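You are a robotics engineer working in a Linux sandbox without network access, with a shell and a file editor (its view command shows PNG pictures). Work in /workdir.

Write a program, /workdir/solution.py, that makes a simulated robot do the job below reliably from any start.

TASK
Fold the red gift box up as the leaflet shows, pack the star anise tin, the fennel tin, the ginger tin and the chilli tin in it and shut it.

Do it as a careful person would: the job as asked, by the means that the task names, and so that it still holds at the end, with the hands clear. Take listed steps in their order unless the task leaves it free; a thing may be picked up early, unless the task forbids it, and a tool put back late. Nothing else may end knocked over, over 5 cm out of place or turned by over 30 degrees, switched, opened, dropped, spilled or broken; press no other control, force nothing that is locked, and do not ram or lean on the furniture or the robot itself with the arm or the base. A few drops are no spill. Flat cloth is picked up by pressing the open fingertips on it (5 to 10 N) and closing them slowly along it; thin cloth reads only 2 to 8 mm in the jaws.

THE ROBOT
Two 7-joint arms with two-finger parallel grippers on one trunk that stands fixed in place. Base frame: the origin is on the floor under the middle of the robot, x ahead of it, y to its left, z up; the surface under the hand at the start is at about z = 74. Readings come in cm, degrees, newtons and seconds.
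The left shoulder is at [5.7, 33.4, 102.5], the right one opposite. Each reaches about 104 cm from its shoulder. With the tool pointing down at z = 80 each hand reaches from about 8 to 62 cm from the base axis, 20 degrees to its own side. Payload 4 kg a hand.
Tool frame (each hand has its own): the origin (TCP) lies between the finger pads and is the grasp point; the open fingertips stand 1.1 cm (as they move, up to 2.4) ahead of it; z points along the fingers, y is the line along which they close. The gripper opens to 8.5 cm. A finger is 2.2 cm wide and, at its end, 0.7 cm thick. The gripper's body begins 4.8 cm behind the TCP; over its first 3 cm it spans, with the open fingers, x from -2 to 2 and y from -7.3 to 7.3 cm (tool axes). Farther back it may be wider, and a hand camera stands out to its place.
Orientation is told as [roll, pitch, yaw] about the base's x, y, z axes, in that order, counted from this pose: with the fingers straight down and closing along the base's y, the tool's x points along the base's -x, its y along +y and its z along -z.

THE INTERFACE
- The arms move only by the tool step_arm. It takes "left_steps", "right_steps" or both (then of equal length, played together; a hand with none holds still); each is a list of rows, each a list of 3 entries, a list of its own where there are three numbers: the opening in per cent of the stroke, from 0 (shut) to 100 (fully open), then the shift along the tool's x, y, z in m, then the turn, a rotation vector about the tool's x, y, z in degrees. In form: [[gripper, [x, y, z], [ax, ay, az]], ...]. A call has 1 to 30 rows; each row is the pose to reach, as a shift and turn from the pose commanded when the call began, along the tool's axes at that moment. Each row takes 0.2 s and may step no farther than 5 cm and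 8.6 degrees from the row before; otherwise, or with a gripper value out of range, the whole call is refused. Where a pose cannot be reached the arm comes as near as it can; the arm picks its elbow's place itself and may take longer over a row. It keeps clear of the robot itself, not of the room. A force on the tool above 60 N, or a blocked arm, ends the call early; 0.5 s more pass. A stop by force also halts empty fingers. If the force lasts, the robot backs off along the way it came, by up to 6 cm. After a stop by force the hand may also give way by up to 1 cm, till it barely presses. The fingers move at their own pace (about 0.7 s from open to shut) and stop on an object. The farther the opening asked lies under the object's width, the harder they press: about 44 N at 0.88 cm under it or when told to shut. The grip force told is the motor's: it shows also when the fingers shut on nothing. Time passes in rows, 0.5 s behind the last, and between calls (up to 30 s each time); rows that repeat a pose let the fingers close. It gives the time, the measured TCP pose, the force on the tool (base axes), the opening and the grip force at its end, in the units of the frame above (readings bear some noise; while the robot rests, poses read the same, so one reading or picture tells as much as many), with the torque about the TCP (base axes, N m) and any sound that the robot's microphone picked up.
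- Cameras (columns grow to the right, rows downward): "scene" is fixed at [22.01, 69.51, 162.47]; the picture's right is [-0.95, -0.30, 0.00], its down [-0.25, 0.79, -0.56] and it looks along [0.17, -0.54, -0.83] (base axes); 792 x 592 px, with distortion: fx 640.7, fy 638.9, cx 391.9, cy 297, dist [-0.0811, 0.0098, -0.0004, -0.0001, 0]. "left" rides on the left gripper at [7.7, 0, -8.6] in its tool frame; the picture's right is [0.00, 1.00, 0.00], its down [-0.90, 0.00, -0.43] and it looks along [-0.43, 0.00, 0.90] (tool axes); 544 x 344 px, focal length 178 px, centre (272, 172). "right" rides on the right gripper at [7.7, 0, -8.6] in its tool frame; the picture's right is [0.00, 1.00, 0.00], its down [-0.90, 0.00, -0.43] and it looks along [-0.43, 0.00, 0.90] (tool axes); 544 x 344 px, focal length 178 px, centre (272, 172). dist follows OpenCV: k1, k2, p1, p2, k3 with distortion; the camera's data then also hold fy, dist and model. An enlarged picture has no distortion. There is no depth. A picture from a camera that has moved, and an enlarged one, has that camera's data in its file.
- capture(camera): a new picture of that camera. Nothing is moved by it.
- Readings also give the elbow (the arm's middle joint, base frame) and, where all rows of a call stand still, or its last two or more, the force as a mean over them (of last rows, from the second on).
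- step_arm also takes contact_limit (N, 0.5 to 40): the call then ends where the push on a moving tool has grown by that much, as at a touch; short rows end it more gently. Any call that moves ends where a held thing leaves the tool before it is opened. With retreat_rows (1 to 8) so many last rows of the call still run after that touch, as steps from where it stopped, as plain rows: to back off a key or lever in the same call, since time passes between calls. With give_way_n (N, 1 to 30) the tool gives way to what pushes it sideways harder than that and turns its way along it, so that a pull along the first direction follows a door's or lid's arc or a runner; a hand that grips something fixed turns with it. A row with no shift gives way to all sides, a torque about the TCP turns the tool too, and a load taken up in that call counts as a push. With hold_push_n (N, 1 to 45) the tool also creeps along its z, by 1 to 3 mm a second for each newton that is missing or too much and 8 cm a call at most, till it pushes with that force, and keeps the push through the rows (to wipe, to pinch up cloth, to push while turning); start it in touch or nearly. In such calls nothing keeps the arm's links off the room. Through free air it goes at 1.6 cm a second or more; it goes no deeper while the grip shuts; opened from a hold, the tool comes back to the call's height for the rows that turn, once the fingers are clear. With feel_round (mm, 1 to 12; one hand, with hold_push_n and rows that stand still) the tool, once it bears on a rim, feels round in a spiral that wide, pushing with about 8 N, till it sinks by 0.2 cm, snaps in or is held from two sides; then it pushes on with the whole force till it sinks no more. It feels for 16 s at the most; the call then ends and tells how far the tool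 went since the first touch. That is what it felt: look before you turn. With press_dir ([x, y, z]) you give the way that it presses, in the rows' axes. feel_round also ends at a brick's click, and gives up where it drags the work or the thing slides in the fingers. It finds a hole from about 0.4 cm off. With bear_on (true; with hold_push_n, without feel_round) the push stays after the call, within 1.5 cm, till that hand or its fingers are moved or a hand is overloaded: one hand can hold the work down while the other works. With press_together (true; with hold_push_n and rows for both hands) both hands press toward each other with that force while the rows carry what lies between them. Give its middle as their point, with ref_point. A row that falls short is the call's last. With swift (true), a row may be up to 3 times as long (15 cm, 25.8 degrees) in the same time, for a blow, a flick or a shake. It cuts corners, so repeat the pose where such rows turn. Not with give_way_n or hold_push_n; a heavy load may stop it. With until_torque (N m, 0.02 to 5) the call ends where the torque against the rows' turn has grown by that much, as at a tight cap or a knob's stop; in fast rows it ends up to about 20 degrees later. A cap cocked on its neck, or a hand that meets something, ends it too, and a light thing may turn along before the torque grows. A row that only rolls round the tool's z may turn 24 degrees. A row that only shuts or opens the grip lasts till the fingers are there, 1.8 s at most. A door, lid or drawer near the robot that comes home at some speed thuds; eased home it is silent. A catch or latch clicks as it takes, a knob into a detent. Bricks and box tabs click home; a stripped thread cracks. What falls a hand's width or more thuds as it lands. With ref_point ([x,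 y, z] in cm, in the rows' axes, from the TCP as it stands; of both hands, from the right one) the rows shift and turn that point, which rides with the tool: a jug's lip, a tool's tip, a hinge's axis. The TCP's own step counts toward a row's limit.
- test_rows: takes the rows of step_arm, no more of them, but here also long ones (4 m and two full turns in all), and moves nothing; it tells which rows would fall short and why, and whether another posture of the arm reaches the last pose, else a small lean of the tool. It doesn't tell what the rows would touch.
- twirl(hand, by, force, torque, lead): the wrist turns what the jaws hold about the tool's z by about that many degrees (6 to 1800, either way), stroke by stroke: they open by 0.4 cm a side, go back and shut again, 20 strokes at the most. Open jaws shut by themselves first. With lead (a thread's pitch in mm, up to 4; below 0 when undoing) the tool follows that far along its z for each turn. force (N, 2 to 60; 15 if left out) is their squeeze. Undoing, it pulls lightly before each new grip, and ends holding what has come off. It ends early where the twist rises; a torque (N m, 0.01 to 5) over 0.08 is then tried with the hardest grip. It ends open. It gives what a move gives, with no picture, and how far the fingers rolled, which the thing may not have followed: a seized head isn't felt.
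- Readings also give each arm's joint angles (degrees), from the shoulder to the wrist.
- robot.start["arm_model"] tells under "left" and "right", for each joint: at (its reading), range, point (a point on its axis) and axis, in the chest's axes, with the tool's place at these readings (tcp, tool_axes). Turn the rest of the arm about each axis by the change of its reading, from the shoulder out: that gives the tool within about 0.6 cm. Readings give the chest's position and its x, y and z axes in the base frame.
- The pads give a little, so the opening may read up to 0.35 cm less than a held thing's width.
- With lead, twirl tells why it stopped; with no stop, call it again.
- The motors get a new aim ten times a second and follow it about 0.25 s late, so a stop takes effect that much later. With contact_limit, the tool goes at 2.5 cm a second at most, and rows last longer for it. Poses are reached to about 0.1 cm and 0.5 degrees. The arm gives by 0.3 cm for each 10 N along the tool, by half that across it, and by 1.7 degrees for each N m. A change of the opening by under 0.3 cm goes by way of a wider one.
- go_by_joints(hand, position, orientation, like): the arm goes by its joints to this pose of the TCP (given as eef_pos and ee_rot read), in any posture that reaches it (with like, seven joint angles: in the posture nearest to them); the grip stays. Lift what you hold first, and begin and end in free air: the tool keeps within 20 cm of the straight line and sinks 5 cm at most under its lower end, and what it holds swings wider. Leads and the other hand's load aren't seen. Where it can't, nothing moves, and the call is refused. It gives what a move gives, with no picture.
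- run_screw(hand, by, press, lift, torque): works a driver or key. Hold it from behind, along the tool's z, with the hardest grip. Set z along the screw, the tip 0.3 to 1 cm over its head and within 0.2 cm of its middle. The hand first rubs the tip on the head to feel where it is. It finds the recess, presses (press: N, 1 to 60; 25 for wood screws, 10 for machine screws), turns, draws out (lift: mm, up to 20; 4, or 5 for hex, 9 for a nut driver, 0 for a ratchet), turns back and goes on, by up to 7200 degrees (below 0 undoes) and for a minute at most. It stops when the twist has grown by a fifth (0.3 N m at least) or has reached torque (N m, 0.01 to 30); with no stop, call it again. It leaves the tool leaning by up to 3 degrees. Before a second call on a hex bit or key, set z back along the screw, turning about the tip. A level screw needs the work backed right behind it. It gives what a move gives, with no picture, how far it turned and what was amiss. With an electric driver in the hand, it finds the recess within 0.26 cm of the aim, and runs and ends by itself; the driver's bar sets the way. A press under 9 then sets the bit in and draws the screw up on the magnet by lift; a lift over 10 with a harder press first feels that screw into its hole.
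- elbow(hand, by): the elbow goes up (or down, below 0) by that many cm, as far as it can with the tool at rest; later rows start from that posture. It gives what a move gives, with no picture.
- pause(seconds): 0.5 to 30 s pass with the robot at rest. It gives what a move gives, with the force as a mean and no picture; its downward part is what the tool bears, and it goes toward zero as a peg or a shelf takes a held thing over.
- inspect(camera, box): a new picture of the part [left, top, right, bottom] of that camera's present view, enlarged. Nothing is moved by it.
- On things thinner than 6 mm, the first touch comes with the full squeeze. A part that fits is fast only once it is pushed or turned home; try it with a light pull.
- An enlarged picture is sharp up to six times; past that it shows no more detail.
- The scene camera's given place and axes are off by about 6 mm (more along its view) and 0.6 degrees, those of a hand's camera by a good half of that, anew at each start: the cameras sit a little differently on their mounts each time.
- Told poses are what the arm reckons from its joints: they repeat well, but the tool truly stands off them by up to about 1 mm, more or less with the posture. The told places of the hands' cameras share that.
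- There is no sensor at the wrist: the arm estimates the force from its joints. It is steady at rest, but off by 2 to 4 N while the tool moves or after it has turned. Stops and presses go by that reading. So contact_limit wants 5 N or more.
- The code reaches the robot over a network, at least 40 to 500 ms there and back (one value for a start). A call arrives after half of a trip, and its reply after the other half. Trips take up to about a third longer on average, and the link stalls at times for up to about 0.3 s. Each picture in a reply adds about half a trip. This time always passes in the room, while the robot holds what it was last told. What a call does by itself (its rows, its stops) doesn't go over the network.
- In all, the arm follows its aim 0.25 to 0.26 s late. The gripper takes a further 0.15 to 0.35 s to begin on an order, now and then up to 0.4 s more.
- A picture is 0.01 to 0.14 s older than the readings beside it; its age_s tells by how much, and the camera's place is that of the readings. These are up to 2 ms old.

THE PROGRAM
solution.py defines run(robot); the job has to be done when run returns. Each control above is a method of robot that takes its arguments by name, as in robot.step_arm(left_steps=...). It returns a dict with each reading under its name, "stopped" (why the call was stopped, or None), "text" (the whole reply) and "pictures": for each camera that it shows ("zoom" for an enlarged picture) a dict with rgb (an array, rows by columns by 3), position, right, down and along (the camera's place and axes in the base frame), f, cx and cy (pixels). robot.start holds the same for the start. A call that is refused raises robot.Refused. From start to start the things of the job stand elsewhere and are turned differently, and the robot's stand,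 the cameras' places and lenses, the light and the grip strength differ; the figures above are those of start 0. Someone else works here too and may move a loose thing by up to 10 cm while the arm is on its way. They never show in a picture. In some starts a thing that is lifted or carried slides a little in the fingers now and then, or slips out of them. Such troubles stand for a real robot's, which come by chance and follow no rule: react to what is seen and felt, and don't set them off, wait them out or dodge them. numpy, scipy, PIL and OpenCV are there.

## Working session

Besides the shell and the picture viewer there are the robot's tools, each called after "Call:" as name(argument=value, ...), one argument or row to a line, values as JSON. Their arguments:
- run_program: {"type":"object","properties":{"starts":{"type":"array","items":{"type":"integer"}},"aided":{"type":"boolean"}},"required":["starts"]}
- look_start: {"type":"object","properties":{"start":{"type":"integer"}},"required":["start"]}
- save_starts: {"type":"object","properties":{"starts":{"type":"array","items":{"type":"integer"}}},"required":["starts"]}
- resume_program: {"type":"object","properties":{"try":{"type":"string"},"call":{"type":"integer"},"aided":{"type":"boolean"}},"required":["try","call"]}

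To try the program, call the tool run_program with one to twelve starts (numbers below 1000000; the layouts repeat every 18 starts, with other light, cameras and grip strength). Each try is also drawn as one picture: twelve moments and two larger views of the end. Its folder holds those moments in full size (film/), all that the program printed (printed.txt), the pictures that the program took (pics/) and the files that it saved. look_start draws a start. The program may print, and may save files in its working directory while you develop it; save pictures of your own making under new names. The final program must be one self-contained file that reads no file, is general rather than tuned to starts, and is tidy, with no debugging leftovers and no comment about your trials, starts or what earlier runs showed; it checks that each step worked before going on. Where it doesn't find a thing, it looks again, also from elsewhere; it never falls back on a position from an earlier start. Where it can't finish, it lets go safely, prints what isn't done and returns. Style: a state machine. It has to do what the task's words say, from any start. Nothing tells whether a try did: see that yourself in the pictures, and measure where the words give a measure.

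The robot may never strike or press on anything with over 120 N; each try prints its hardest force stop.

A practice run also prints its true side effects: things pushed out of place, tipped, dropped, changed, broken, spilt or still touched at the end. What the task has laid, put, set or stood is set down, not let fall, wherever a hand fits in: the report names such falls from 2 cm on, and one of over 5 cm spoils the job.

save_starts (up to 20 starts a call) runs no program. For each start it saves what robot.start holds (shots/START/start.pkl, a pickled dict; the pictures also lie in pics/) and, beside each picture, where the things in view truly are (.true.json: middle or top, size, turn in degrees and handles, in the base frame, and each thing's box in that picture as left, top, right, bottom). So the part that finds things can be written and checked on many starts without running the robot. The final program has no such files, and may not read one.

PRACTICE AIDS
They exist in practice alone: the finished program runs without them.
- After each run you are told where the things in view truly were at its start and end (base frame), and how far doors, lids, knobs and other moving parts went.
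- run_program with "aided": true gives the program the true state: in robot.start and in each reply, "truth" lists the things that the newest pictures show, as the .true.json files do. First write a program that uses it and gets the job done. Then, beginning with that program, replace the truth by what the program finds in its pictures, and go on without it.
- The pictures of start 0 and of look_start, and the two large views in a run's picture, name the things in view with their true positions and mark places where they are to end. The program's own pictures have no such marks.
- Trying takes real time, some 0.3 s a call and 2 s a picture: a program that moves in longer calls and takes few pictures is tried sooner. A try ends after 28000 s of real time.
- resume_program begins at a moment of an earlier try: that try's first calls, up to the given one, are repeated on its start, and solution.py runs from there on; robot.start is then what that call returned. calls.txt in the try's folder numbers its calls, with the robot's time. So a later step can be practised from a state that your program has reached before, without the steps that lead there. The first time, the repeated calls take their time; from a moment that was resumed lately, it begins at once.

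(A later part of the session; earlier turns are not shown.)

```bash
cd /workdir; ls; ls runs | tail -20
```

```text
dev
mk.sh
off.sh
pics
rect.py
runs
sheet.py
shots
solution.py
start0
summ.py
summ2.py
021_start2
022_start2
023_start2
024_start2
025_start2
026_start2
027_start2
028_start2
029_start2
030_start2
031_start2
032_start2
033_start2
034_start2
035_start2
036_start2
037_start2
038_start2
039_start2
040_start2
```

```bash
cd /workdir; cat dev/lib0.py; cat dev/geo.py; cat dev/st.py; cat mk.sh off.sh
```

```text
import numpy as np, pickle, cv2
from scipy.spatial.transform import Rotation as Rot, Slerp
R0=np.diag([-1.,1,-1])
def rot(axis,deg): 
    a=np.array(axis,float); return Rot.from_rotvec(a/np.linalg.norm(a)*np.radians(deg)).as_matrix()
def from_rpy(rpy): return Rot.from_euler('xyz',rpy,degrees=True).as_matrix()@R0
def to_rpy(R): return Rot.from_matrix(R@R0).as_euler('xyz',degrees=True)
def unit(v): v=np.array(v,float); return v/np.linalg.norm(v)
def frame(z,x):
    z=unit(z); x=np.array(x,float); x=unit(x-z*(x@z)); return np.stack([x,np.cross(z,x),z],1)
HANDS=('left','right')
class Bot:
    def __init__(s,robot):
        s.r=robot; s.last=robot.start; s.cmd={}; s.grip={}
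        for h in HANDS:
            s.sync(h); s.grip[h]=float(np.clip(s.last[h+'_grip_width']/8.5*100,0,100))
            if s.grip[h]<4: s.grip[h]=0
    def meas(s,h): return np.array(s.last[h+'_eef_pos'],float),from_rpy(s.last[h+'_ee_rot'])
    def sync(s,h): s.cmd[h]=s.meas(h)
    def F(s,h): return np.array(s.last.get(h+'_mean force',s.last[h+'_force']))
    def rows(s,h,poses):
        p0,Rc=s.cmd[h]
        return [[float(g),(Rc.T@(p-p0)/100).tolist(),np.degrees(Rot.from_matrix(Rc.T@R).as_rotvec()).tolist()] for p,R,g in poses]
    def play(s,paths,**kw):
        n=len(next(iter(paths.values())))
        for i in range(0,n,30):
            a={h+'_steps':s.rows(h,P[i:i+30]) for h,P in paths.items()}
            s.last=s.r.step_arm(**a,**kw)
            for h,P in paths.items():
                p,R,g=P[i:i+30][-1]; s.cmd[h]=(p,R); s.grip[h]=g
            ex=[l for l in s.last['text'].split('\n') if not l.startswith(('left_','right_','time_s','chest')) and 'joints allow' not in l and l!=s.last['stopped']]
            if ex: print('NOTE',ex)
            if s.last['stopped'] or 'hold_push_n' in kw or 'give_way_n' in kw:
                for h in paths: s.sync(h)
            if s.last['stopped']:
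                print('STOP',s.last['stopped'][:90]); return False
        return True
    def move(s,step=4.0,turn=8.0,hold=0,**kw):
        W={h:kw.pop(h) for h in HANDS if h in kw}
        W={h:(w if isinstance(w,list) else [w]) for h,w in W.items()}
        cur={h:(*s.cmd[h],s.grip[h]) for h in W}; out={h:[] for h in W}
        for k in range(max(map(len,W.values()))):
            nx={}
            for h,w in W.items():
                t=tuple(w[min(k,len(w)-1)])+(None,None); nx[h]=tuple(cur[h][j] if t[j] is None else (np.array(t[j],float) if j<2 else t[j]) for j in range(3))
            rv={h:Rot.from_matrix(cur[h][1].T@nx[h][1]).as_rotvec() for h in W}
            n=int(np.ceil(max([1]+[max(np.linalg.norm(nx[h][0]-cur[h][0])/step,np.degrees(np.linalg.norm(rv[h]))/turn)-1e-6 for h in W])))
            for i in range(1,n+1):
                f=i/n
                for h in W: out[h].append((cur[h][0]*(1-f)+nx[h][0]*f,cur[h][1]@Rot.from_rotvec(rv[h]*f).as_matrix(),cur[h][2]*(1-f)+nx[h][2]*f if cur[h][2]!=nx[h][2] else nx[h][2]))
            cur=nx
        gp=min(hand_gap(*[out[h][i] if h in W else (*s.meas(h),s.grip[h]) for h in HANDS]) for i in range(len(out[next(iter(W))])))
        if gp<.3: print('HANDS',round(gp,1))
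        for h in W: out[h]+=[out[h][-1]]*hold
        return s.play(out,**kw)
    def joints(s,h,p,R,like=None):
        kw={} if like is None else {'like':list(map(float,like))}
        s.last=s.r.go_by_joints(hand=h,position=list(map(float,p)),orientation=to_rpy(R).tolist(),**kw); s.sync(h)
    def show(s,tag,*hs):
        print(tag,'t',s.last['time_s'],*[f"{h[0]}: p{s.last[h+'_eef_pos']} r{s.last[h+'_ee_rot']} F{np.round(s.F(h),1).tolist()} w{s.last[h+'_grip_width']} e{np.round(s.meas(h)[0]-s.cmd[h][0],2).tolist()}" for h in hs or HANDS])
    def zoom(s,cam,P,size):
        c=s.campose(cam); q=proj(c,np.array(P,float)); W,H=(792,592) if cam=='scene' else (544,344)
        w=min(W,max(W/6,size*c['f']/((np.array(P)-c['position'])@c['along']))); hh=w*H/W
        x=np.clip(q[0]-w/2,0,W-w); y=np.clip(q[1]-hh/2,0,H-hh)
        return s.r.inspect(camera=cam,box=[int(x),int(y),int(x+w),int(y+hh)])
    def campose(s,cam):
        if cam=='scene':
            if not hasattr(s,'sc'): s.sc=s.r.start['pictures'].get('scene') or s.r.capture(camera='scene')['pictures']['scene']
            return s.sc
        p,R=s.meas(cam)
        return dict(position=p+R@[7.7,0,-8.6],right=R@[0,1,0],down=R@[-.9026,0,-.4305],along=R@[-.4305,0,.9026],f=178.2,cx=272,cy=172)
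def proj(c,P):
    d=P-c['position']; z=d@c['along']; x=d@c['right']/z; y=d@c['down']/z
    if 'dist' in c:
        k1,k2,p1,p2,k3=c['dist']; r2=x*x+y*y; g=1+k1*r2+k2*r2*r2+k3*r2**3
        x,y=x*g+2*p1*x*y+p2*(r2+2*x*x),y*g+p1*(r2+2*y*y)+2*p2*x*y
    return np.stack([c['f']*x+c['cx'],c.get('fy',c['f'])*y+c['cy']],-1)
AB={'front wall':'F','back wall':'B','lid':'L','tuck flap':'T','left front ear':'lfe','right front ear':'rfe','left back ear':'lbe','right back ear':'rbe','left outer wall':'lo','left wall top':'lt','left inner wall':'li','right outer wall':'ro','right wall top':'rt','right inner wall':'ri','left lid wing':'lw','right lid wing':'rw'}
def things(r):
    t=r.get('truth',[]); t=t['things'] if isinstance(t,dict) else t
    return {x['name']:x for x in t}
def angs(*rs):
    th={}
    for r in rs: th.update(things(r))
    o=' '.join(f"{a}={th['red gift box '+k]['now']:.0f}" for k,a in AB.items() if 'red gift box '+k in th)
    if 'red gift box' in th: x=th['red gift box']; o+=f" | {x['centre']} {x['yaw']} {x['tilt']}"
    return o
class BoxF:
    def __init__(s,c,yaw): s.c=np.array([c[0],c[1],74.]); s.R=rot([0,0,1],yaw)
    def P(s,*q): return s.c+s.R@np.array(q,float).ravel()
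    def D(s,*q): return s.R@np.array(q,float).ravel()
def tipz(g): return np.interp(g,[0,12,25,37,50,62,75,87,100],[2.40,2.42,2.39,2.32,2.2,2.02,1.78,1.48,1.09])
def at(P,R,g,off=(0,0,0)):
    "pose with the point off (from the middle between the fingertips, tool axes) at P"
    return (np.array(P,float)-R@(np.array(off,float)+[0,0,tipz(g)]),R,g)
def rodr(a,t):
    K=np.array([[0,-a[2],a[1]],[a[2],0,-a[0]],[-a[1],a[0],0]]); return np.eye(3)+np.sin(t)*K+(1-np.cos(t))*K@K
class Arm:
    def __init__(s,m,chest=(0,0,102.48),axes=np.eye(3)):
        A=np.array(axes).T; s.at=np.array(m['at']); s.rng=np.array(m['range']); s.pt=np.array(m['point'])@A.T+chest; s.ax=np.array([unit(a) for a in m['axis']])@A.T
        s.tcp=A@m['tcp']+chest; s.R=Rot.from_matrix(A@np.array(m['tool_axes']).T).as_matrix()
    def fk(s,q):
        R=np.eye(3); t=np.zeros(3); P=[];A=[]
        for i in range(7):
            P.append(R@s.pt[i]+t); A.append(R@s.ax[i]); Q=rodr(s.ax[i],np.radians(q[i]-s.at[i])); t=t+R@(s.pt[i]-Q@s.pt[i]); R=R@Q
        return R@s.tcp+t,R@s.R,np.array(P),np.array(A)
    def ik(s,p,R,q,n=60,w=np.array([1,1,.15,1,1,1,1])):
        q=np.array(q,float)
        for _ in range(n):
            a,B,P,A=s.fk(q); e=np.r_[(p-a)/30,Rot.from_matrix(R@B.T).as_rotvec()]
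            if np.linalg.norm(e)<1e-4: break
            J=np.vstack([np.cross(A,a-P).T/30,A.T])*w; d=w*(J.T@np.linalg.solve(J@J.T+1e-3*np.eye(6),e)); q+=np.degrees(d)*min(1,.4/np.abs(d).max())
        return (q+180)%360-180
def std_arm(h):
    s=1 if h=='left' else -1
    return Arm(dict(at=[0]*7,range=[[-175,175],[-126,126],[-175,175],[2,145],[-175,175],[-117,117],[-175,175]],point=[[6,s*y,z] for y,z in((33,89.64),(33.53,102.48),(34.18,123.52),(33.53,144.56),(32.9,165.4),(32.88,176),(32.86,192.74))],
      axis=[[0,0,-s],[0,1,0],[0,0,s],[0,1,0],[0,0,s],[0,1,0],[0,0,s]],tcp=[6,s*32.86,206.95],tool_axes=np.diag([-1.,-1,1])),chest=(0,0,0))
ARM={h:std_arm(h) for h in HANDS}
def posture(h,p,R):
    s=1 if h=='left' else -1; w=np.array(p)-31*R[:,2]; az=np.degrees(np.arctan2(w[1]-33*s,w[0]-6))
    yaw=np.degrees(np.arctan2(R[1,0],R[0,0]))
    return ARM[h].ik(np.array(p,float),R,[-s*az,35,0,95,0,50,((az-yaw)*s+180)%360-180])
def goto(b,h,p,R,g=None):
    q=posture(h,p,R); b.joints(h,p,R,np.clip(q,ARM[h].rng[:,0],ARM[h].rng[:,1]))
    if np.abs(q-b.last[h+'_joint angles']).max()>15: print('posture',h,q.round(),b.last[h+'_joint angles'])
np.set_printoptions(precision=2,suppress=True,linewidth=200)
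def ang(b,*ks):
    th=things(b.last); inv={v:k for k,v in AB.items()}
    return ' '.join(f"{k}={th['red gift box '+inv[k]]['now']}" for k in ks if 'red gift box '+inv[k] in th)
UP=np.array([0,0,1.])
def lean(d,a,cam=None):
    "box-frame tool orientation leaning by a toward horizontal d; camera toward cam (default d)"
    d=unit([d[0],d[1],0]); cam=d if cam is None else [cam[0],cam[1],0]
    return rot(np.cross(UP,d),a)@frame(-UP,cam)
class Job:
    def __init__(s,robot,c,yaw): s.b=Bot(robot); s.X=BoxF(c,yaw); s.r=robot
    def T(s,P,R,g=0,off=(0,0,0)): return at(s.X.P(P),s.X.R@R,g,off)
    def tip(s,h,off=(0,0,0)): p,R=s.b.meas(h); return s.X.R.T@(p+R@(np.array(off)+[0,0,tipz(s.b.grip[h])])-s.X.c)
    def hold(s,h,P,R,g=0,F=30):
        s.b.move(**{h:s.T((P[0],P[1],1.5),R,g)},step=2)
        s.b.move(**{h:(None,)},hold=5,hold_push_n=F,bear_on=True,press_dir=(R.T@-UP).tolist())
    def see(s,P=(0,0,3),size=50,cams=('scene',)): return angs(*[s.b.zoom(c,s.X.P(P),size) for c in cams])
from scipy.spatial.distance import cdist
def _sym(half): return half+[(-u,v) for u,v in half[::-1]]
PANELS={'base':(None,(0,0),(0,1),_sym([(10.3,-6.15),(10.3,6.15)])),
 'F':('base',(0,-6.15),(0,-1),_sym([(10,-6.15),(10,-12.24),(1.1,-12.24),(.95,-11.7),(.5,-11.25)])),
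 'B':('base',(0,6.15),(0,1),_sym([(10,6.15),(10,12.24)])),
 'L':('B',(0,12.24),(0,1),_sym([(9.2,12.24),(9.2,24.22)])),
 'T':('L',(0,24.22),(0,1),_sym([(8.7,24.22),(8.7,27.3),(8.4,28.4),(7.5,29.3),(6.4,29.6)]))}
for _n,_s in(('l',-1),('r',1)):
    for _m,_f,_p in(('f',-1,'F'),('b',1,'B')):
        PANELS[_n+_m+'e']=(_p,(_s*10,0),(_s,0),[(_s*u,_f*v) for u,v in((10,6.45),(15.2,6.45),(15.62,6.9),(15.62,10.4),(13.2,11.75),(10,11.95))])
    PANELS[_n+'o']=('base',(_s*10.32,0),(_s,0),[(_s*u,v) for u,v in((10.32,-6.25),(16.43,-6.25),(16.43,6.25),(10.32,6.25))])
    PANELS[_n+'t']=(_n+'o',(_s*16.43,0),(_s,0),[(_s*u,v) for u,v in((16.43,-5.88),(17.1,-5.85),(17.1,5.85),(16.43,5.88))])
    PANELS[_n+'i']=(_n+'t',(_s*17.1,0),(_s,0),[(_s*u,v) for u,v in((17.1,-5.85),(23,-5.55),(23,5.55),(17.1,5.85))])
    PANELS[_n+'w']=('L',(_s*9.2,0),(_s,0),[(_s*u,v) for u,v in((9.2,12.5),(10.6,12.8),(11.9,13.8),(13.2,15.6),(14.33,17.6),(14.33,21.7),(9.2,23.5))])
def panel_frames(A):
    out={}
    for k,(par,h,d,_) in PANELS.items():
        if par is None: out[k]=(np.eye(3),np.zeros(3)); continue
        R,t=out[par]; Q=rodr(np.array([d[1],-d[0],0.]),np.radians(A.get(k,0))); H=np.array([*h,.15]); out[k]=(R@Q,t+R@(H-Q@H))
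    return out
def _fill(poly):
    c=np.array(poly,np.float32); P=[a+(b-a)*f for a,b in zip(c,np.roll(c,-1,0)) for f in np.arange(0,1,.6/np.linalg.norm(b-a))]
    P+=[(u,v) for u in np.arange(-23,23,1.) for v in np.arange(-12,30,1.) if cv2.pointPolygonTest(c,(u,v),False)>0]
    return np.c_[P,np.full(len(P),.15)]
FILL={k:_fill(p[3]) for k,p in PANELS.items()}
def box_pts(A,skip=()):
    return {k:FILL[k]@R.T+t for k,(R,t) in panel_frames(A).items() if k not in skip}
def hand_sph(g):
    "x,y,z,r ; first 8 = fingertips"
    h=g*.0425; t=tipz(g); S=[]
    for z,y,r in((.45,.38,.45),(1.3,.65,.65),(2.3,.65,.65),(3.3,.65,.65),(4.4,.8,.85)): S+=[(x,s*(h+y),t-z,r) for x in(-.6,.6) for s in(-1,1)]
    for s in(-1,1):
        for f in(0,.33,.67,1):
            S.append((0,s*np.interp(f,[0,1],[h+2.4,5.5+g*.007]),t-np.interp(f,[0,1],[5,8.8+g*.01]),.9))
            S+=[(x,s*np.interp(f,[0,1],[h+.9,2.8]),np.interp(f,[0,1],[t-5.2,-7]),.9) for x in(-1.2,1.2)]
    S+=[(0,0,-6.8,2),(0,0,-11.3,3.8)]+[(0,0,-z,4.7) for z in(16,20,24,28,32)]
    S+=[(7.6,y,-9.8,2.3) for y in(-.6,.6)]+[(5.8,y,-15.3,2.2) for y in(-2.6,0,2.6)]+[(-4,y,-10,1.8) for y in(-1,1)]
    return np.array(S)
def sph(pose): p,R,g=pose; S=hand_sph(g); return S[:,:3]@R.T+p,S[:,3]
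def hand_gap(a,b):
    (P,r),(Q,s)=sph(a),sph(b); return (cdist(P,Q)-r[:,None]-s).min()
def box_gap(j,pose,A,tip=()):
    P,r=sph(pose); P=(P-j.X.c)@j.X.R; out={'table':(P[8:,2]-r[8:]).min()}
    for k,Q in box_pts(A).items():
        n=8 if k in tip else 0; out[k]=(cdist(P[n:],Q)-r[n:,None]).min()-.15
    return out
def reach(h,p,R,psis=np.arange(-80,81,5)):
    "joint angles over elbow swivel, margin to limits"
    s=1 if h=='left' else -1; S=np.array([6,33*s,102.5]); W=p-31*R[:,2]; D=np.linalg.norm(W-S); a,b=42.1,31.4
    c=(a*a+D*D-b*b)/(2*a*D)
    if abs(c)>1: return -99,None
    n=(W-S)/D; up=unit(UP-n*n[2]); sd=np.cross(n,up); best=(-999,None)
    for psi in psis:
        e=n*c+np.sqrt(1-c*c)*(up*np.cos(np.radians(psi))+sd*np.sin(np.radians(psi))); f=(W-S-a*e)/b
        q1=np.arctan2(e[1],e[0]); q2=np.arccos(e[2]); M=rodr(UP,q1)@rodr([0,1,0],q2); x=M.T@f
        q3=np.arctan2(x[1],x[0]); q4=np.arccos(np.clip(x[2],-1,1)); M=M@rodr(UP,q3)@rodr([0,1,0],q4); x=M.T@R[:,2]
        q5=np.arctan2(x[1],x[0]); q6=np.arccos(np.clip(x[2],-1,1)); M=M@rodr(UP,q5)@rodr([0,1,0],q6); x=M.T@-R[:,0]
        q=np.degrees([-s*q1,q2,s*q3,q4,s*q5,q6,s*np.arctan2(x[1],x[0])])
        m=min((np.array([175,126,175,145,175,117,175])-np.abs(q)).min(),q[3]-10)-abs(psi)*.05
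        if m>best[0]: best=(round(m),np.r_[q,psi].round())
    return best
def check(j,h,path,As,tip=(),oth=None,tag=''):
    G={}
    for w,A in zip(path,As if isinstance(As,list) else [As]*len(path)):
        for k,v in box_gap(j,w,A,tip).items(): G[k]=min(G.get(k,99),v)
    r=[reach(h,w[0],w[1]) for w in path]; i=int(np.argmin([x[0] for x in r]))
    print(tag,h,'reach',[x[0] for x in r],r[i][1],'gaps',{k:round(float(v),1) for k,v in G.items() if v<1.2},'' if oth is None else 'hands %.1f'%min(hand_gap(w,oth) for w in path))
def hand_pts(g):
    h=g*.0425; t=tipz(g); P=[]
    for y,z,x in((h,t,1.1),(h+.75,t,1.1),(h+1.3,t-.6,1.1),(h+3.1,t-4.8,1.4),(6.5,-6.5,2)):
        P+=[(a*x,c*y,z) for a in(-1,1) for c in(-1,1)]
    P+=[(x,y,z) for x in(9.7,-5.5) for y in(-3,3) for z in(-8,-12)]+[(4.6*np.cos(a),4.6*np.sin(a),z) for a in np.arange(8)*np.pi/4 for z in(-14,-33)]
    return np.array(P)
def low(pose): p,R,g=pose; return (hand_pts(g)@R.T+p)[:,2].min()-74
def tpose(j,cam='scene'):
    th=things(j.r.capture(camera=cam)); x=th['red gift box']; y=[]
    for k,o in(('back wall',0),('lid',0),('left inner wall',90),('right inner wall',-90),('front wall',180),('right outer wall',-90),('left outer wall',90)):
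        if 'red gift box '+k in th: a=th['red gift box '+k]['axis']; y.append((np.degrees(np.arctan2(a[1],a[0]))-o-x['yaw']+180)%360-180)
    j.X=BoxF(x['centre'],x['yaw']+np.clip(np.mean(y or [0]),-.5,.5)); print('pose',angs({'truth':list(th.values())}))
def earpose(j,s,f,B,E,phi,cam,g,r=3.6,rho=2.6):
    B,E,phi=np.radians([B,E,phi]); er=np.array([0,f*np.cos(B),np.sin(B)]); n=np.array([0,-f*np.sin(B),np.cos(B)]); u=np.array([s,0,0.])
    ee=u*np.cos(E)+n*np.sin(E)
    return j.T(np.array([s*10,f*6.15,.15])+er*rho+ee*r,frame(-(np.cos(phi)*ee+np.sin(phi)*er),cam*er),g)

def other(h): return 'right' if h=='left' else 'left'
def fl(H,d,t,r,n=0):
    t=np.radians(t); d=np.array(d,float); return np.array(H,float)+(d*np.cos(t)+UP*np.sin(t))*r+(UP*np.cos(t)-d*np.sin(t))*n

def cornr(R,d): return (1.1*np.sign(R[:,0]@-np.array(d,float)),0,0)
def carry(j,h,H,d,L,keys,cam,top=45,inter=.3,N=0):
    b=j.b; T=j.T; d=np.array(d,float); R=frame(-UP,cam); off=cornr(R,d); E=fl(H,d,0,L,-.15)
    goto(b,h,*T(E+d*.8+UP*8,R,0,off)); b.move(**{h:T(E+d*.8+UP*.6,R,0,off)},step=2)
    b.move(**{h:[T(E+d*.7-UP*.08,R,0,off),T(E-d*inter-UP*.08,R,0,off)]},step=.3,hold=1); print('edge',b.F(h),j.tip(h,off)-E)
    j.r.capture(camera=h)
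    for _ in range(5):
        f=b.F(h)@j.X.D(d)
        if f>N-2: break
        inter+=min(.5,(N-f)*.045); b.move(**{h:T(E-d*inter-UP*.08,R,0,off)},step=.2,hold=2); print(' more',round(inter,2),b.F(h),j.tip(h,off)-E)
    for t0,t1 in((0,12),(12,top)):
        b.move(**{h:[T(fl(H,d,t,L-inter,-.23),R,0,off) for t in np.linspace(t0,t1,2+int((t1-t0)/5))[1:]]}); print('top',b.F(h),ang(b,*keys))
    b.move(**{h:T(fl(H,d,top,L+2.5,-.5),R,0,off)},step=.6); print('rest',ang(b,*keys))
def hook(j,h,H,d,L,keys,cam,tops,r,ln=20,back=None):
    b=j.b; T=j.T; d=np.array(d,float); R=lean(d,ln,cam); off=cornr(R,d); E=fl(H,d,0,L,-.15); z=UP*(.15+2.2*np.sin(np.radians(ln)))
    b.move(**{h:[T(E+d*1.5+UP*4,R,0,off),T(E+d*.6+z,R,0,off)]},step=1.5)
    W=[T(E-d*.6+z,R,0,off)]; t0=25
    for t1 in tops:
        b.move(**{h:W+[T(fl(H,d,t,r,-.15),R,0,off) for t in np.linspace(t0,t1,2+int((t1-t0)/8))]},step=.7,hold=2); print('hook',t1,b.F(h),ang(b,*keys)); W=[]; t0=t1
    if t0>150: b.last=j.r.pause(seconds=15); print('held',ang(b,*keys))
    if back: b.move(**{h:[T(fl(H,d,t,r,-.15),R,0,off) for t in np.linspace(t0,back,2+int((t0-back)/8))]+[T(E+d*2+UP*5,R,0,off),T(E+d*2+UP*10,R,0,off)]},step=1.5); print('rest',ang(b,*keys))
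def park(j,h):
    s=1 if h=='left' else -1; p=j.b.cmd[h][0]
    if p[2]<88: j.b.move(**{h:(p-j.b.cmd[h][1][:,2]*5+UP*6,)})
    goto(j.b,h,np.array([38,20+s*36,100.]),frame(-UP,(1,0,0)))
def front_wall(j,top=178):
    b=j.b; T=j.T
    RH=lean((-1,0),45,(0,1)); goto(b,'left',*T((2,3.5,8),RH)); j.hold('left',(2,3.5),RH,0,42)
    a=((2.6,-6.15,.15),(0,-1,0),6.09,['F','lfe','rfe'],(0,-1,0))
    carry(j,'right',*a,top=50,N=18); hook(j,'right',(4,-6.15,.15),*a[1:],[90,top],5,back=65)
    park(j,'left')
def wallpose(X,F,u,g,r=3.6):
    F=np.radians(F); er=np.array([0,-np.cos(F),np.sin(F)]); return at(X.P(np.array([u,-6.15,.15])+er*r),X.R@frame(-er,(-1,0,0)),g)
def shift(j,c,yaw,F=82,u=4,h='right'):
    b=j.b; Y=BoxF(c,yaw)
    b.move(**{h:(None,None,50)}); goto(b,h,*wallpose(j.X,F,u,50,10)); b.move(**{h:wallpose(j.X,F,u,50)},step=1.5); b.move(**{h:(None,None,0)}); print('w',b.last[h+'_grip_width'],b.last[h+'_grip_force'])
    b.move(**{h:wallpose(Y,F,u,0,3.75)},step=.8,turn=3); print('w',b.last[h+'_grip_width'],b.last[h+'_grip_force']); b.move(**{h:(None,None,50)}); b.move(**{h:wallpose(Y,F,u,50,12)}); b.move(**{h:(None,None,0)}); j.X=Y
def back_wall(j,top=153,then=None):
    b=j.b; T=j.T
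    RH=lean((1,0),35,(-1,0)); goto(b,'right',*T((6,8.65,10),RH)); j.hold('right',(6,8.65),RH,0,35)
    a=((-10,8.65,.15),(-1,0,0),5.62,['lbe','B'],(1,0,0))
    carry(j,'left',*a,top=50,inter=.3); hook(j,'left',*a,[80],3.8,back=40)
    RH=lean((1,0),25,(1,0)); b.move(right=(b.cmd['right'][0]+UP*10,)); b.move(right=(None,None,100)); goto(b,'right',*T((20,0,10),RH,100)); j.hold('right',(20,0),RH,100,30)
    P=lambda B,E,g,r=2.3,phi=23: earpose(j,-1,1,B,E,phi,1,g,r,2.3)
    b.move(left=P(0,45,45,9)); b.move(left=P(0,45,30),step=1)
    b.move(left=(None,None,0)); print('w',b.last['left_grip_width'],b.last['left_grip_force'])
    E=lambda B: np.interp(B,[0,90,160],[45,0,-35])
    def Q(B): p,R,g=P(B,E(B),0); return p+UP*np.interp(B,[30,90],[0,.15]),R,g
    t0=0; j.r.capture(camera='scene')
    for t1 in(100,top):
        b.move(left=[Q(B) for B in np.linspace(t0,t1,2+int((t1-t0)/6))[1:]],hold=2); print(t1,b.F('left'),b.last['left_joint angles'],ang(b,'B','lbe','rbe','L','F')); t0=t1
    b.move(left=[Q(B) for B in np.linspace(t1,62,12)[1:]]); b.move(left=(None,None,30)); b.move(left=P(62,E(62),30,11)); b.move(left=(None,None,0)); print(angs(b.last))
    park(j,'left'); park(j,'right'); b.move(right=(None,None,0))
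def bpush(j,t,r=5):
    d=np.array([0,1.,0]); R=lean(d,14,d); return j.T(fl((-1,6.15,.15),d,t,r,-.15),R,0,(-1.1,0,0))
def ear(j,h,s,f,W,top=135,r=4.5,rho=2.4,el=28):
    b=j.b; T=j.T; k='lr'[s>0]+'fb'[f>0]+'e'
    Wr=np.radians(W); er=np.array([0,f*np.cos(Wr),np.sin(Wr)]); n=np.array([0,-f*np.sin(Wr),np.cos(Wr)]); u=np.array([s,0,0.]); H=np.array([s*10,f*6.15,.15])+er*rho
    def P(E,out=0):
        a=np.radians(E); ps=np.radians(np.interp(E,[60,135],[0,15])); d=u*np.cos(ps)+np.array([0,-f,0])*np.sin(ps); R=lean(d,90-el,-d)
        a0=max(a,0); edge=(u*np.cos(a)+n*np.sin(a))*5.6
        return T(H+edge-(u*np.cos(a0)+n*np.sin(a0))*(5.6-r)-(n*np.cos(a0)-u*np.sin(a0))*1.15-R[:,2]*out,R,0,(0,0,-.7))
    Es=np.linspace(-65,top,24); path=[P(E) for E in Es]
    if not hasattr(b,'move'): return path,Es
    b.move(**{h:[P(-65,8),P(-65)]},step=2); j.r.capture(camera=h)
    b.move(**{h:path},hold=1); print(k,b.F(h),ang(b,k,'F','B'))
    b.move(**{h:[P(E) for E in np.linspace(top,70,8)]+[P(70,10)]},step=2); print('rest',ang(b,k,'F','B'))
def holdpose(s): return (-s*3,0),lean((-s,0),33,(s,0))
def ears(j,s,F,B):
    b=j.b; T=j.T; h='right' if s>0 else 'left'; o=other(h); P,RH=holdpose(s)
    goto(b,h,*T((s*24,0,12),lean((s,0),62,(-s,0))))
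    goto(b,o,*T((P[0]-s*5,P[1],10),RH)); j.hold(o,P,RH,0,25)
    ear(j,h,s,-1,F); ear(j,h,s,1,B)
    b.move(**{o:(b.cmd[o][0]+j.X.D(-s*5,0,10),)})

def side_paths(j,s,v0=-.8):
    T=j.T; d=np.array([s,0,0.]); cam=(-1,0,0); O=np.array([s*10.32,v0,.15]); R=lean(d,25,cam); off=cornr(R,d)
    up=[T(fl(O,d,t,np.interp(t,[8,40],[11.4,10.6]),-.15),R,0,off) for t in np.linspace(8,93,16)]
    return up
def over(j,s,a,r,ln,W,roll=90,v0=-.8):
    d=np.array([s,0,0.]); C=np.array([s*10,v0,6.3]); R=rot(np.cross(UP,d),ln)@rot(UP,roll)@frame(-UP,(-1,0,0)); t=R.T@-d; c,n=np.cos(np.radians(roll)),np.sin(np.radians(roll))
    sy=np.sign(t[1]); side=np.interp(a,[160,200],[.75,0])
    off=np.array([t[0],t[1],0])/np.hypot(t[0],t[1])*(1.1*c+(W/2+side)*n)
    return j.T(fl(C,d,a,r,-np.interp(a,[90,180,270],[.47,.62,.5])),R,W/.085,off)
def side_wall(j,s,first=False,B0=61):
    b=j.b; T=j.T; h='right' if s>0 else 'left'; o=other(h); P,RH=holdpose(s); n=h[0]; keys=[n+'o',n+'t',n+'i',n+'fe',n+'be','F','B',n+'w']; d=np.array([s,0,0.]); v0=-.8
    def rep(t,pic=True):
        if pic: b.zoom('scene',j.X.P(s*9,0,5),30)
        print(t,b.F(h),b.last[h+'_grip_width'],ang(b,*keys))
    goto(b,o,*T((P[0]-s*5,P[1],10),RH)); j.hold(o,P,RH,0,35)
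    def U(t,r,ln): R=lean(d,ln,(-1,0,0)); return T(fl((s*10.32,v0,.15),d,t,r,-.23),R,0,cornr(R,d))
    L=12.68; p,R,g=U(0,L+.8,0); goto(b,h,p+UP*8,R); b.move(**{h:(p+UP*.7,R,0)},step=2); b.move(**{h:[(p,),U(0,L-.4,0)]},step=.3,hold=1); rep('edge',False)
    b.move(**{h:[U(t,L-np.interp(t,[0,8,20],[.4,.65,1.7]),np.interp(t,[0,8],[0,45])) for t in(1,2,3,4,5,6,7,8)]},turn=5); rep('tilt')
    b.move(**{h:[U(t,L-np.interp(t,[0,8,20,40],[.4,.65,1.7,2.1]),np.interp(t,[30,70],[45,25])) for t in np.linspace(10,50,12)]}); rep('up50')
    b.move(**{h:[U(t,L-2.1,np.interp(t,[30,70],[45,25])) for t in np.linspace(50,93,10)]}); rep('up93')
    b.move(**{h:[over(j,s,a,4.3,np.interp(a,[95,150,180],[25,5,-8]),0,np.interp(a,[95,130],[0,90])) for a in np.linspace(95,180,18)]}); rep('180')
    b.move(**{h:[over(j,s,180,4.3,-8,W) for W in np.linspace(0,5.6,16)]},hold=2); rep('open')
    b.move(**{h:over(j,s,185,4.3,12,5.6)},turn=3); rep('straddle')
    if first:
        Q=lambda B,g,out=0: earpose(j,-s,1,B,72,76,-1,g,3.6+out*.242,2.8+out*.97)
        b.move(**{o:T((P[0]-s*4,P[1]-1,10),RH)}); b.move(**{o:(None,None,35)}); goto(b,o,*Q(B0,35,8)); b.move(**{o:Q(B0,35)},step=1.5); b.move(**{o:(None,None,0)}); print('w',b.last[o+'_grip_width'])
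        b.move(**{o:[Q(B,0) for B in np.linspace(B0,89,8)]},hold=1); rep('ear'); print(b.F(o),angs(b.last))
    for a0,a1 in((185,225),(225,250),(250,268)):
        b.move(**{h:[over(j,s,a,4.3,np.interp(a,[200,250],[12,0]),np.interp(a,[185,215],[1.25,.65])+4.3*np.cos(np.radians(a-180))+.55*np.sin(np.radians(a-180))) for a in np.linspace(a0,a1,10)]},hold=2); rep(a1)
    b.move(**{h:(None,None,0)}); rep('shut')
    print([l for l in b.last['text'].split(chr(10)) if 'ound' in l]); b.move(**{h:(None,None,60)}); b.move(**{h:(b.cmd[h][0]+UP*9,)}); rep('free'); b.move(**{h:(None,None,0)})
    if first: b.move(**{o:(None,None,35)}); b.move(**{o:Q(89,35,9)}); b.move(**{o:(None,None,0)}); return
    b.move(**{o:(b.cmd[o][0]+j.X.D(-s*5,0,10),)})

def sounds(b): return [l for l in b.last['text'].split(chr(10)) if 'ound' in l or 'click' in l]
def side_home(j,s,v0=-.8,F=35,first=True):
    b=j.b; T=j.T; h='right' if s>0 else 'left'; o=other(h); n=h[0]; keys=[n+'o',n+'t',n+'i',n+'fe',n+'be','F','B']; d=np.array([s,0,0.]); O=(s*10.32,v0,.15)
    def rep(t,pic=False):
        if pic: b.zoom('scene',j.X.P(s*9,0,5),24)
        print(t,b.F(h),j.tip(h),b.F(o),ang(b,*keys),sounds(b))
    Q=lambda t,r: T(fl(O,d,t,r),lean(d,max(12,90-t),d))
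    b.move(**{h:(None,None,0)}); goto(b,h,*Q(60,13)); b.move(**{h:Q(53,9)}); b.move(**{h:Q(53,6.45)},step=.5,hold=1); rep('on',True)
    b.move(**{h:[Q(t,6.35) for t in np.linspace(53,94,10)]},hold=1); rep('up')
    D=lambda w,l=-5: T((s*10.0,v0,w),lean(d,l,d)); b.move(**{h:D(5.9,12)},step=.2,hold=1); rep('half')
    if first:
        E=lambda B,g,out=0: earpose(j,-s,1,B,72,76,-1,g,3.6+out*.242,2.8+out*.97)
        b.move(**{o:(None,None,35)}); b.move(**{o:E(89,35,7)}); b.move(**{o:(None,None,0)})
    P=lambda a,r=4.6: inpush(j,s,a,r)
    goto(b,o,*P(175,9)); b.move(**{o:[P(185),P(200)]},step=1.5); rep('pre',True); a0=200
    for a in(240,262,270,277):
        b.move(**{o:[P(t) for t in np.linspace(a0,a,2+int((a-a0)/5))]},step=.5,hold=1); rep(a); a0=a
    for w in np.arange(5.4,3,-.5):
        b.move(**{h:D(w)},step=.2,hold=1); rep(round(w,1))
        if b.F(h)[2]>F: break
    b.zoom(o,j.X.P(s*9.5,0,2),16)
    b.move(**{o:[P(235),P(175,11)]}); b.move(**{h:[Q(92,7),Q(80,14)]},step=1); rep('free',True)
def inpush(j,s,a,r=4.6): return j.T(fl((s*9.7,-.3,6.5),(s,0,0),a,r,-.8),lean((-s,-.1),np.interp(a,[200,260],[58,53]),(0,-1)))
def top_press(j,s,first,F=38):
    b=j.b; T=j.T; h='right' if s>0 else 'left'; o=other(h); n=h[0]; keys=[n+'o',n+'t',n+'i','F','B']
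    def rep(t,pic=False):
        if pic: b.zoom('scene',j.X.P(s*9,0,5),24)
        print(t,b.F(h),b.last[h+'_grip_width'],b.F(o),j.tip(o),ang(b,*keys),sounds(b))
    if first:
        E=lambda B,g,out=0: earpose(j,-s,1,B,72,76,-1,g,3.6+out*.242,2.8+out*.97)
        b.move(**{o:(None,None,35)}); b.move(**{o:E(89,35,7)}); b.move(**{o:(None,None,0)})
    d=np.array([-s*np.cos(np.radians(28)),-np.sin(np.radians(28)),0]); R=lean(d,60,rot(UP,90*s)@d); P=np.array([s*9.9,4.4,6.7])
    goto(b,o,*T(P+d*10+UP*4,R)); b.move(**{o:T(P+UP*1,R)},step=2); rep('pre',True)
    for w in np.arange(-.5,-4,-.5):
        b.move(**{o:T(P+UP*w,R)},step=.25,hold=1); rep(w)
        if b.F(o)[2]>F or sounds(b): break
    b.zoom(o,j.X.P(P),8)
    b.move(**{o:[T(P+UP*1,R),T(P+d*10+UP*4,R)]},step=1); b.move(**{h:(None,None,50)}); b.move(**{h:(b.cmd[h][0]+UP*9,)}); rep('free',True)
#!/bin/bash
cat /workdir/dev/lib0.py /workdir/dev/geo.py /workdir/dev/st.py - > /workdir/solution.py
#!/bin/bash
cat /workdir/dev/lib0.py /workdir/dev/geo.py /workdir/dev/st.py > /tmp/off.py
cat >> /tmp/off.py <<'F'
class J(Job):
    def __init__(s,c,yaw=-90): s.X=BoxF(c,yaw)
F
cat - >> /tmp/off.py; python3 /tmp/off.py
```

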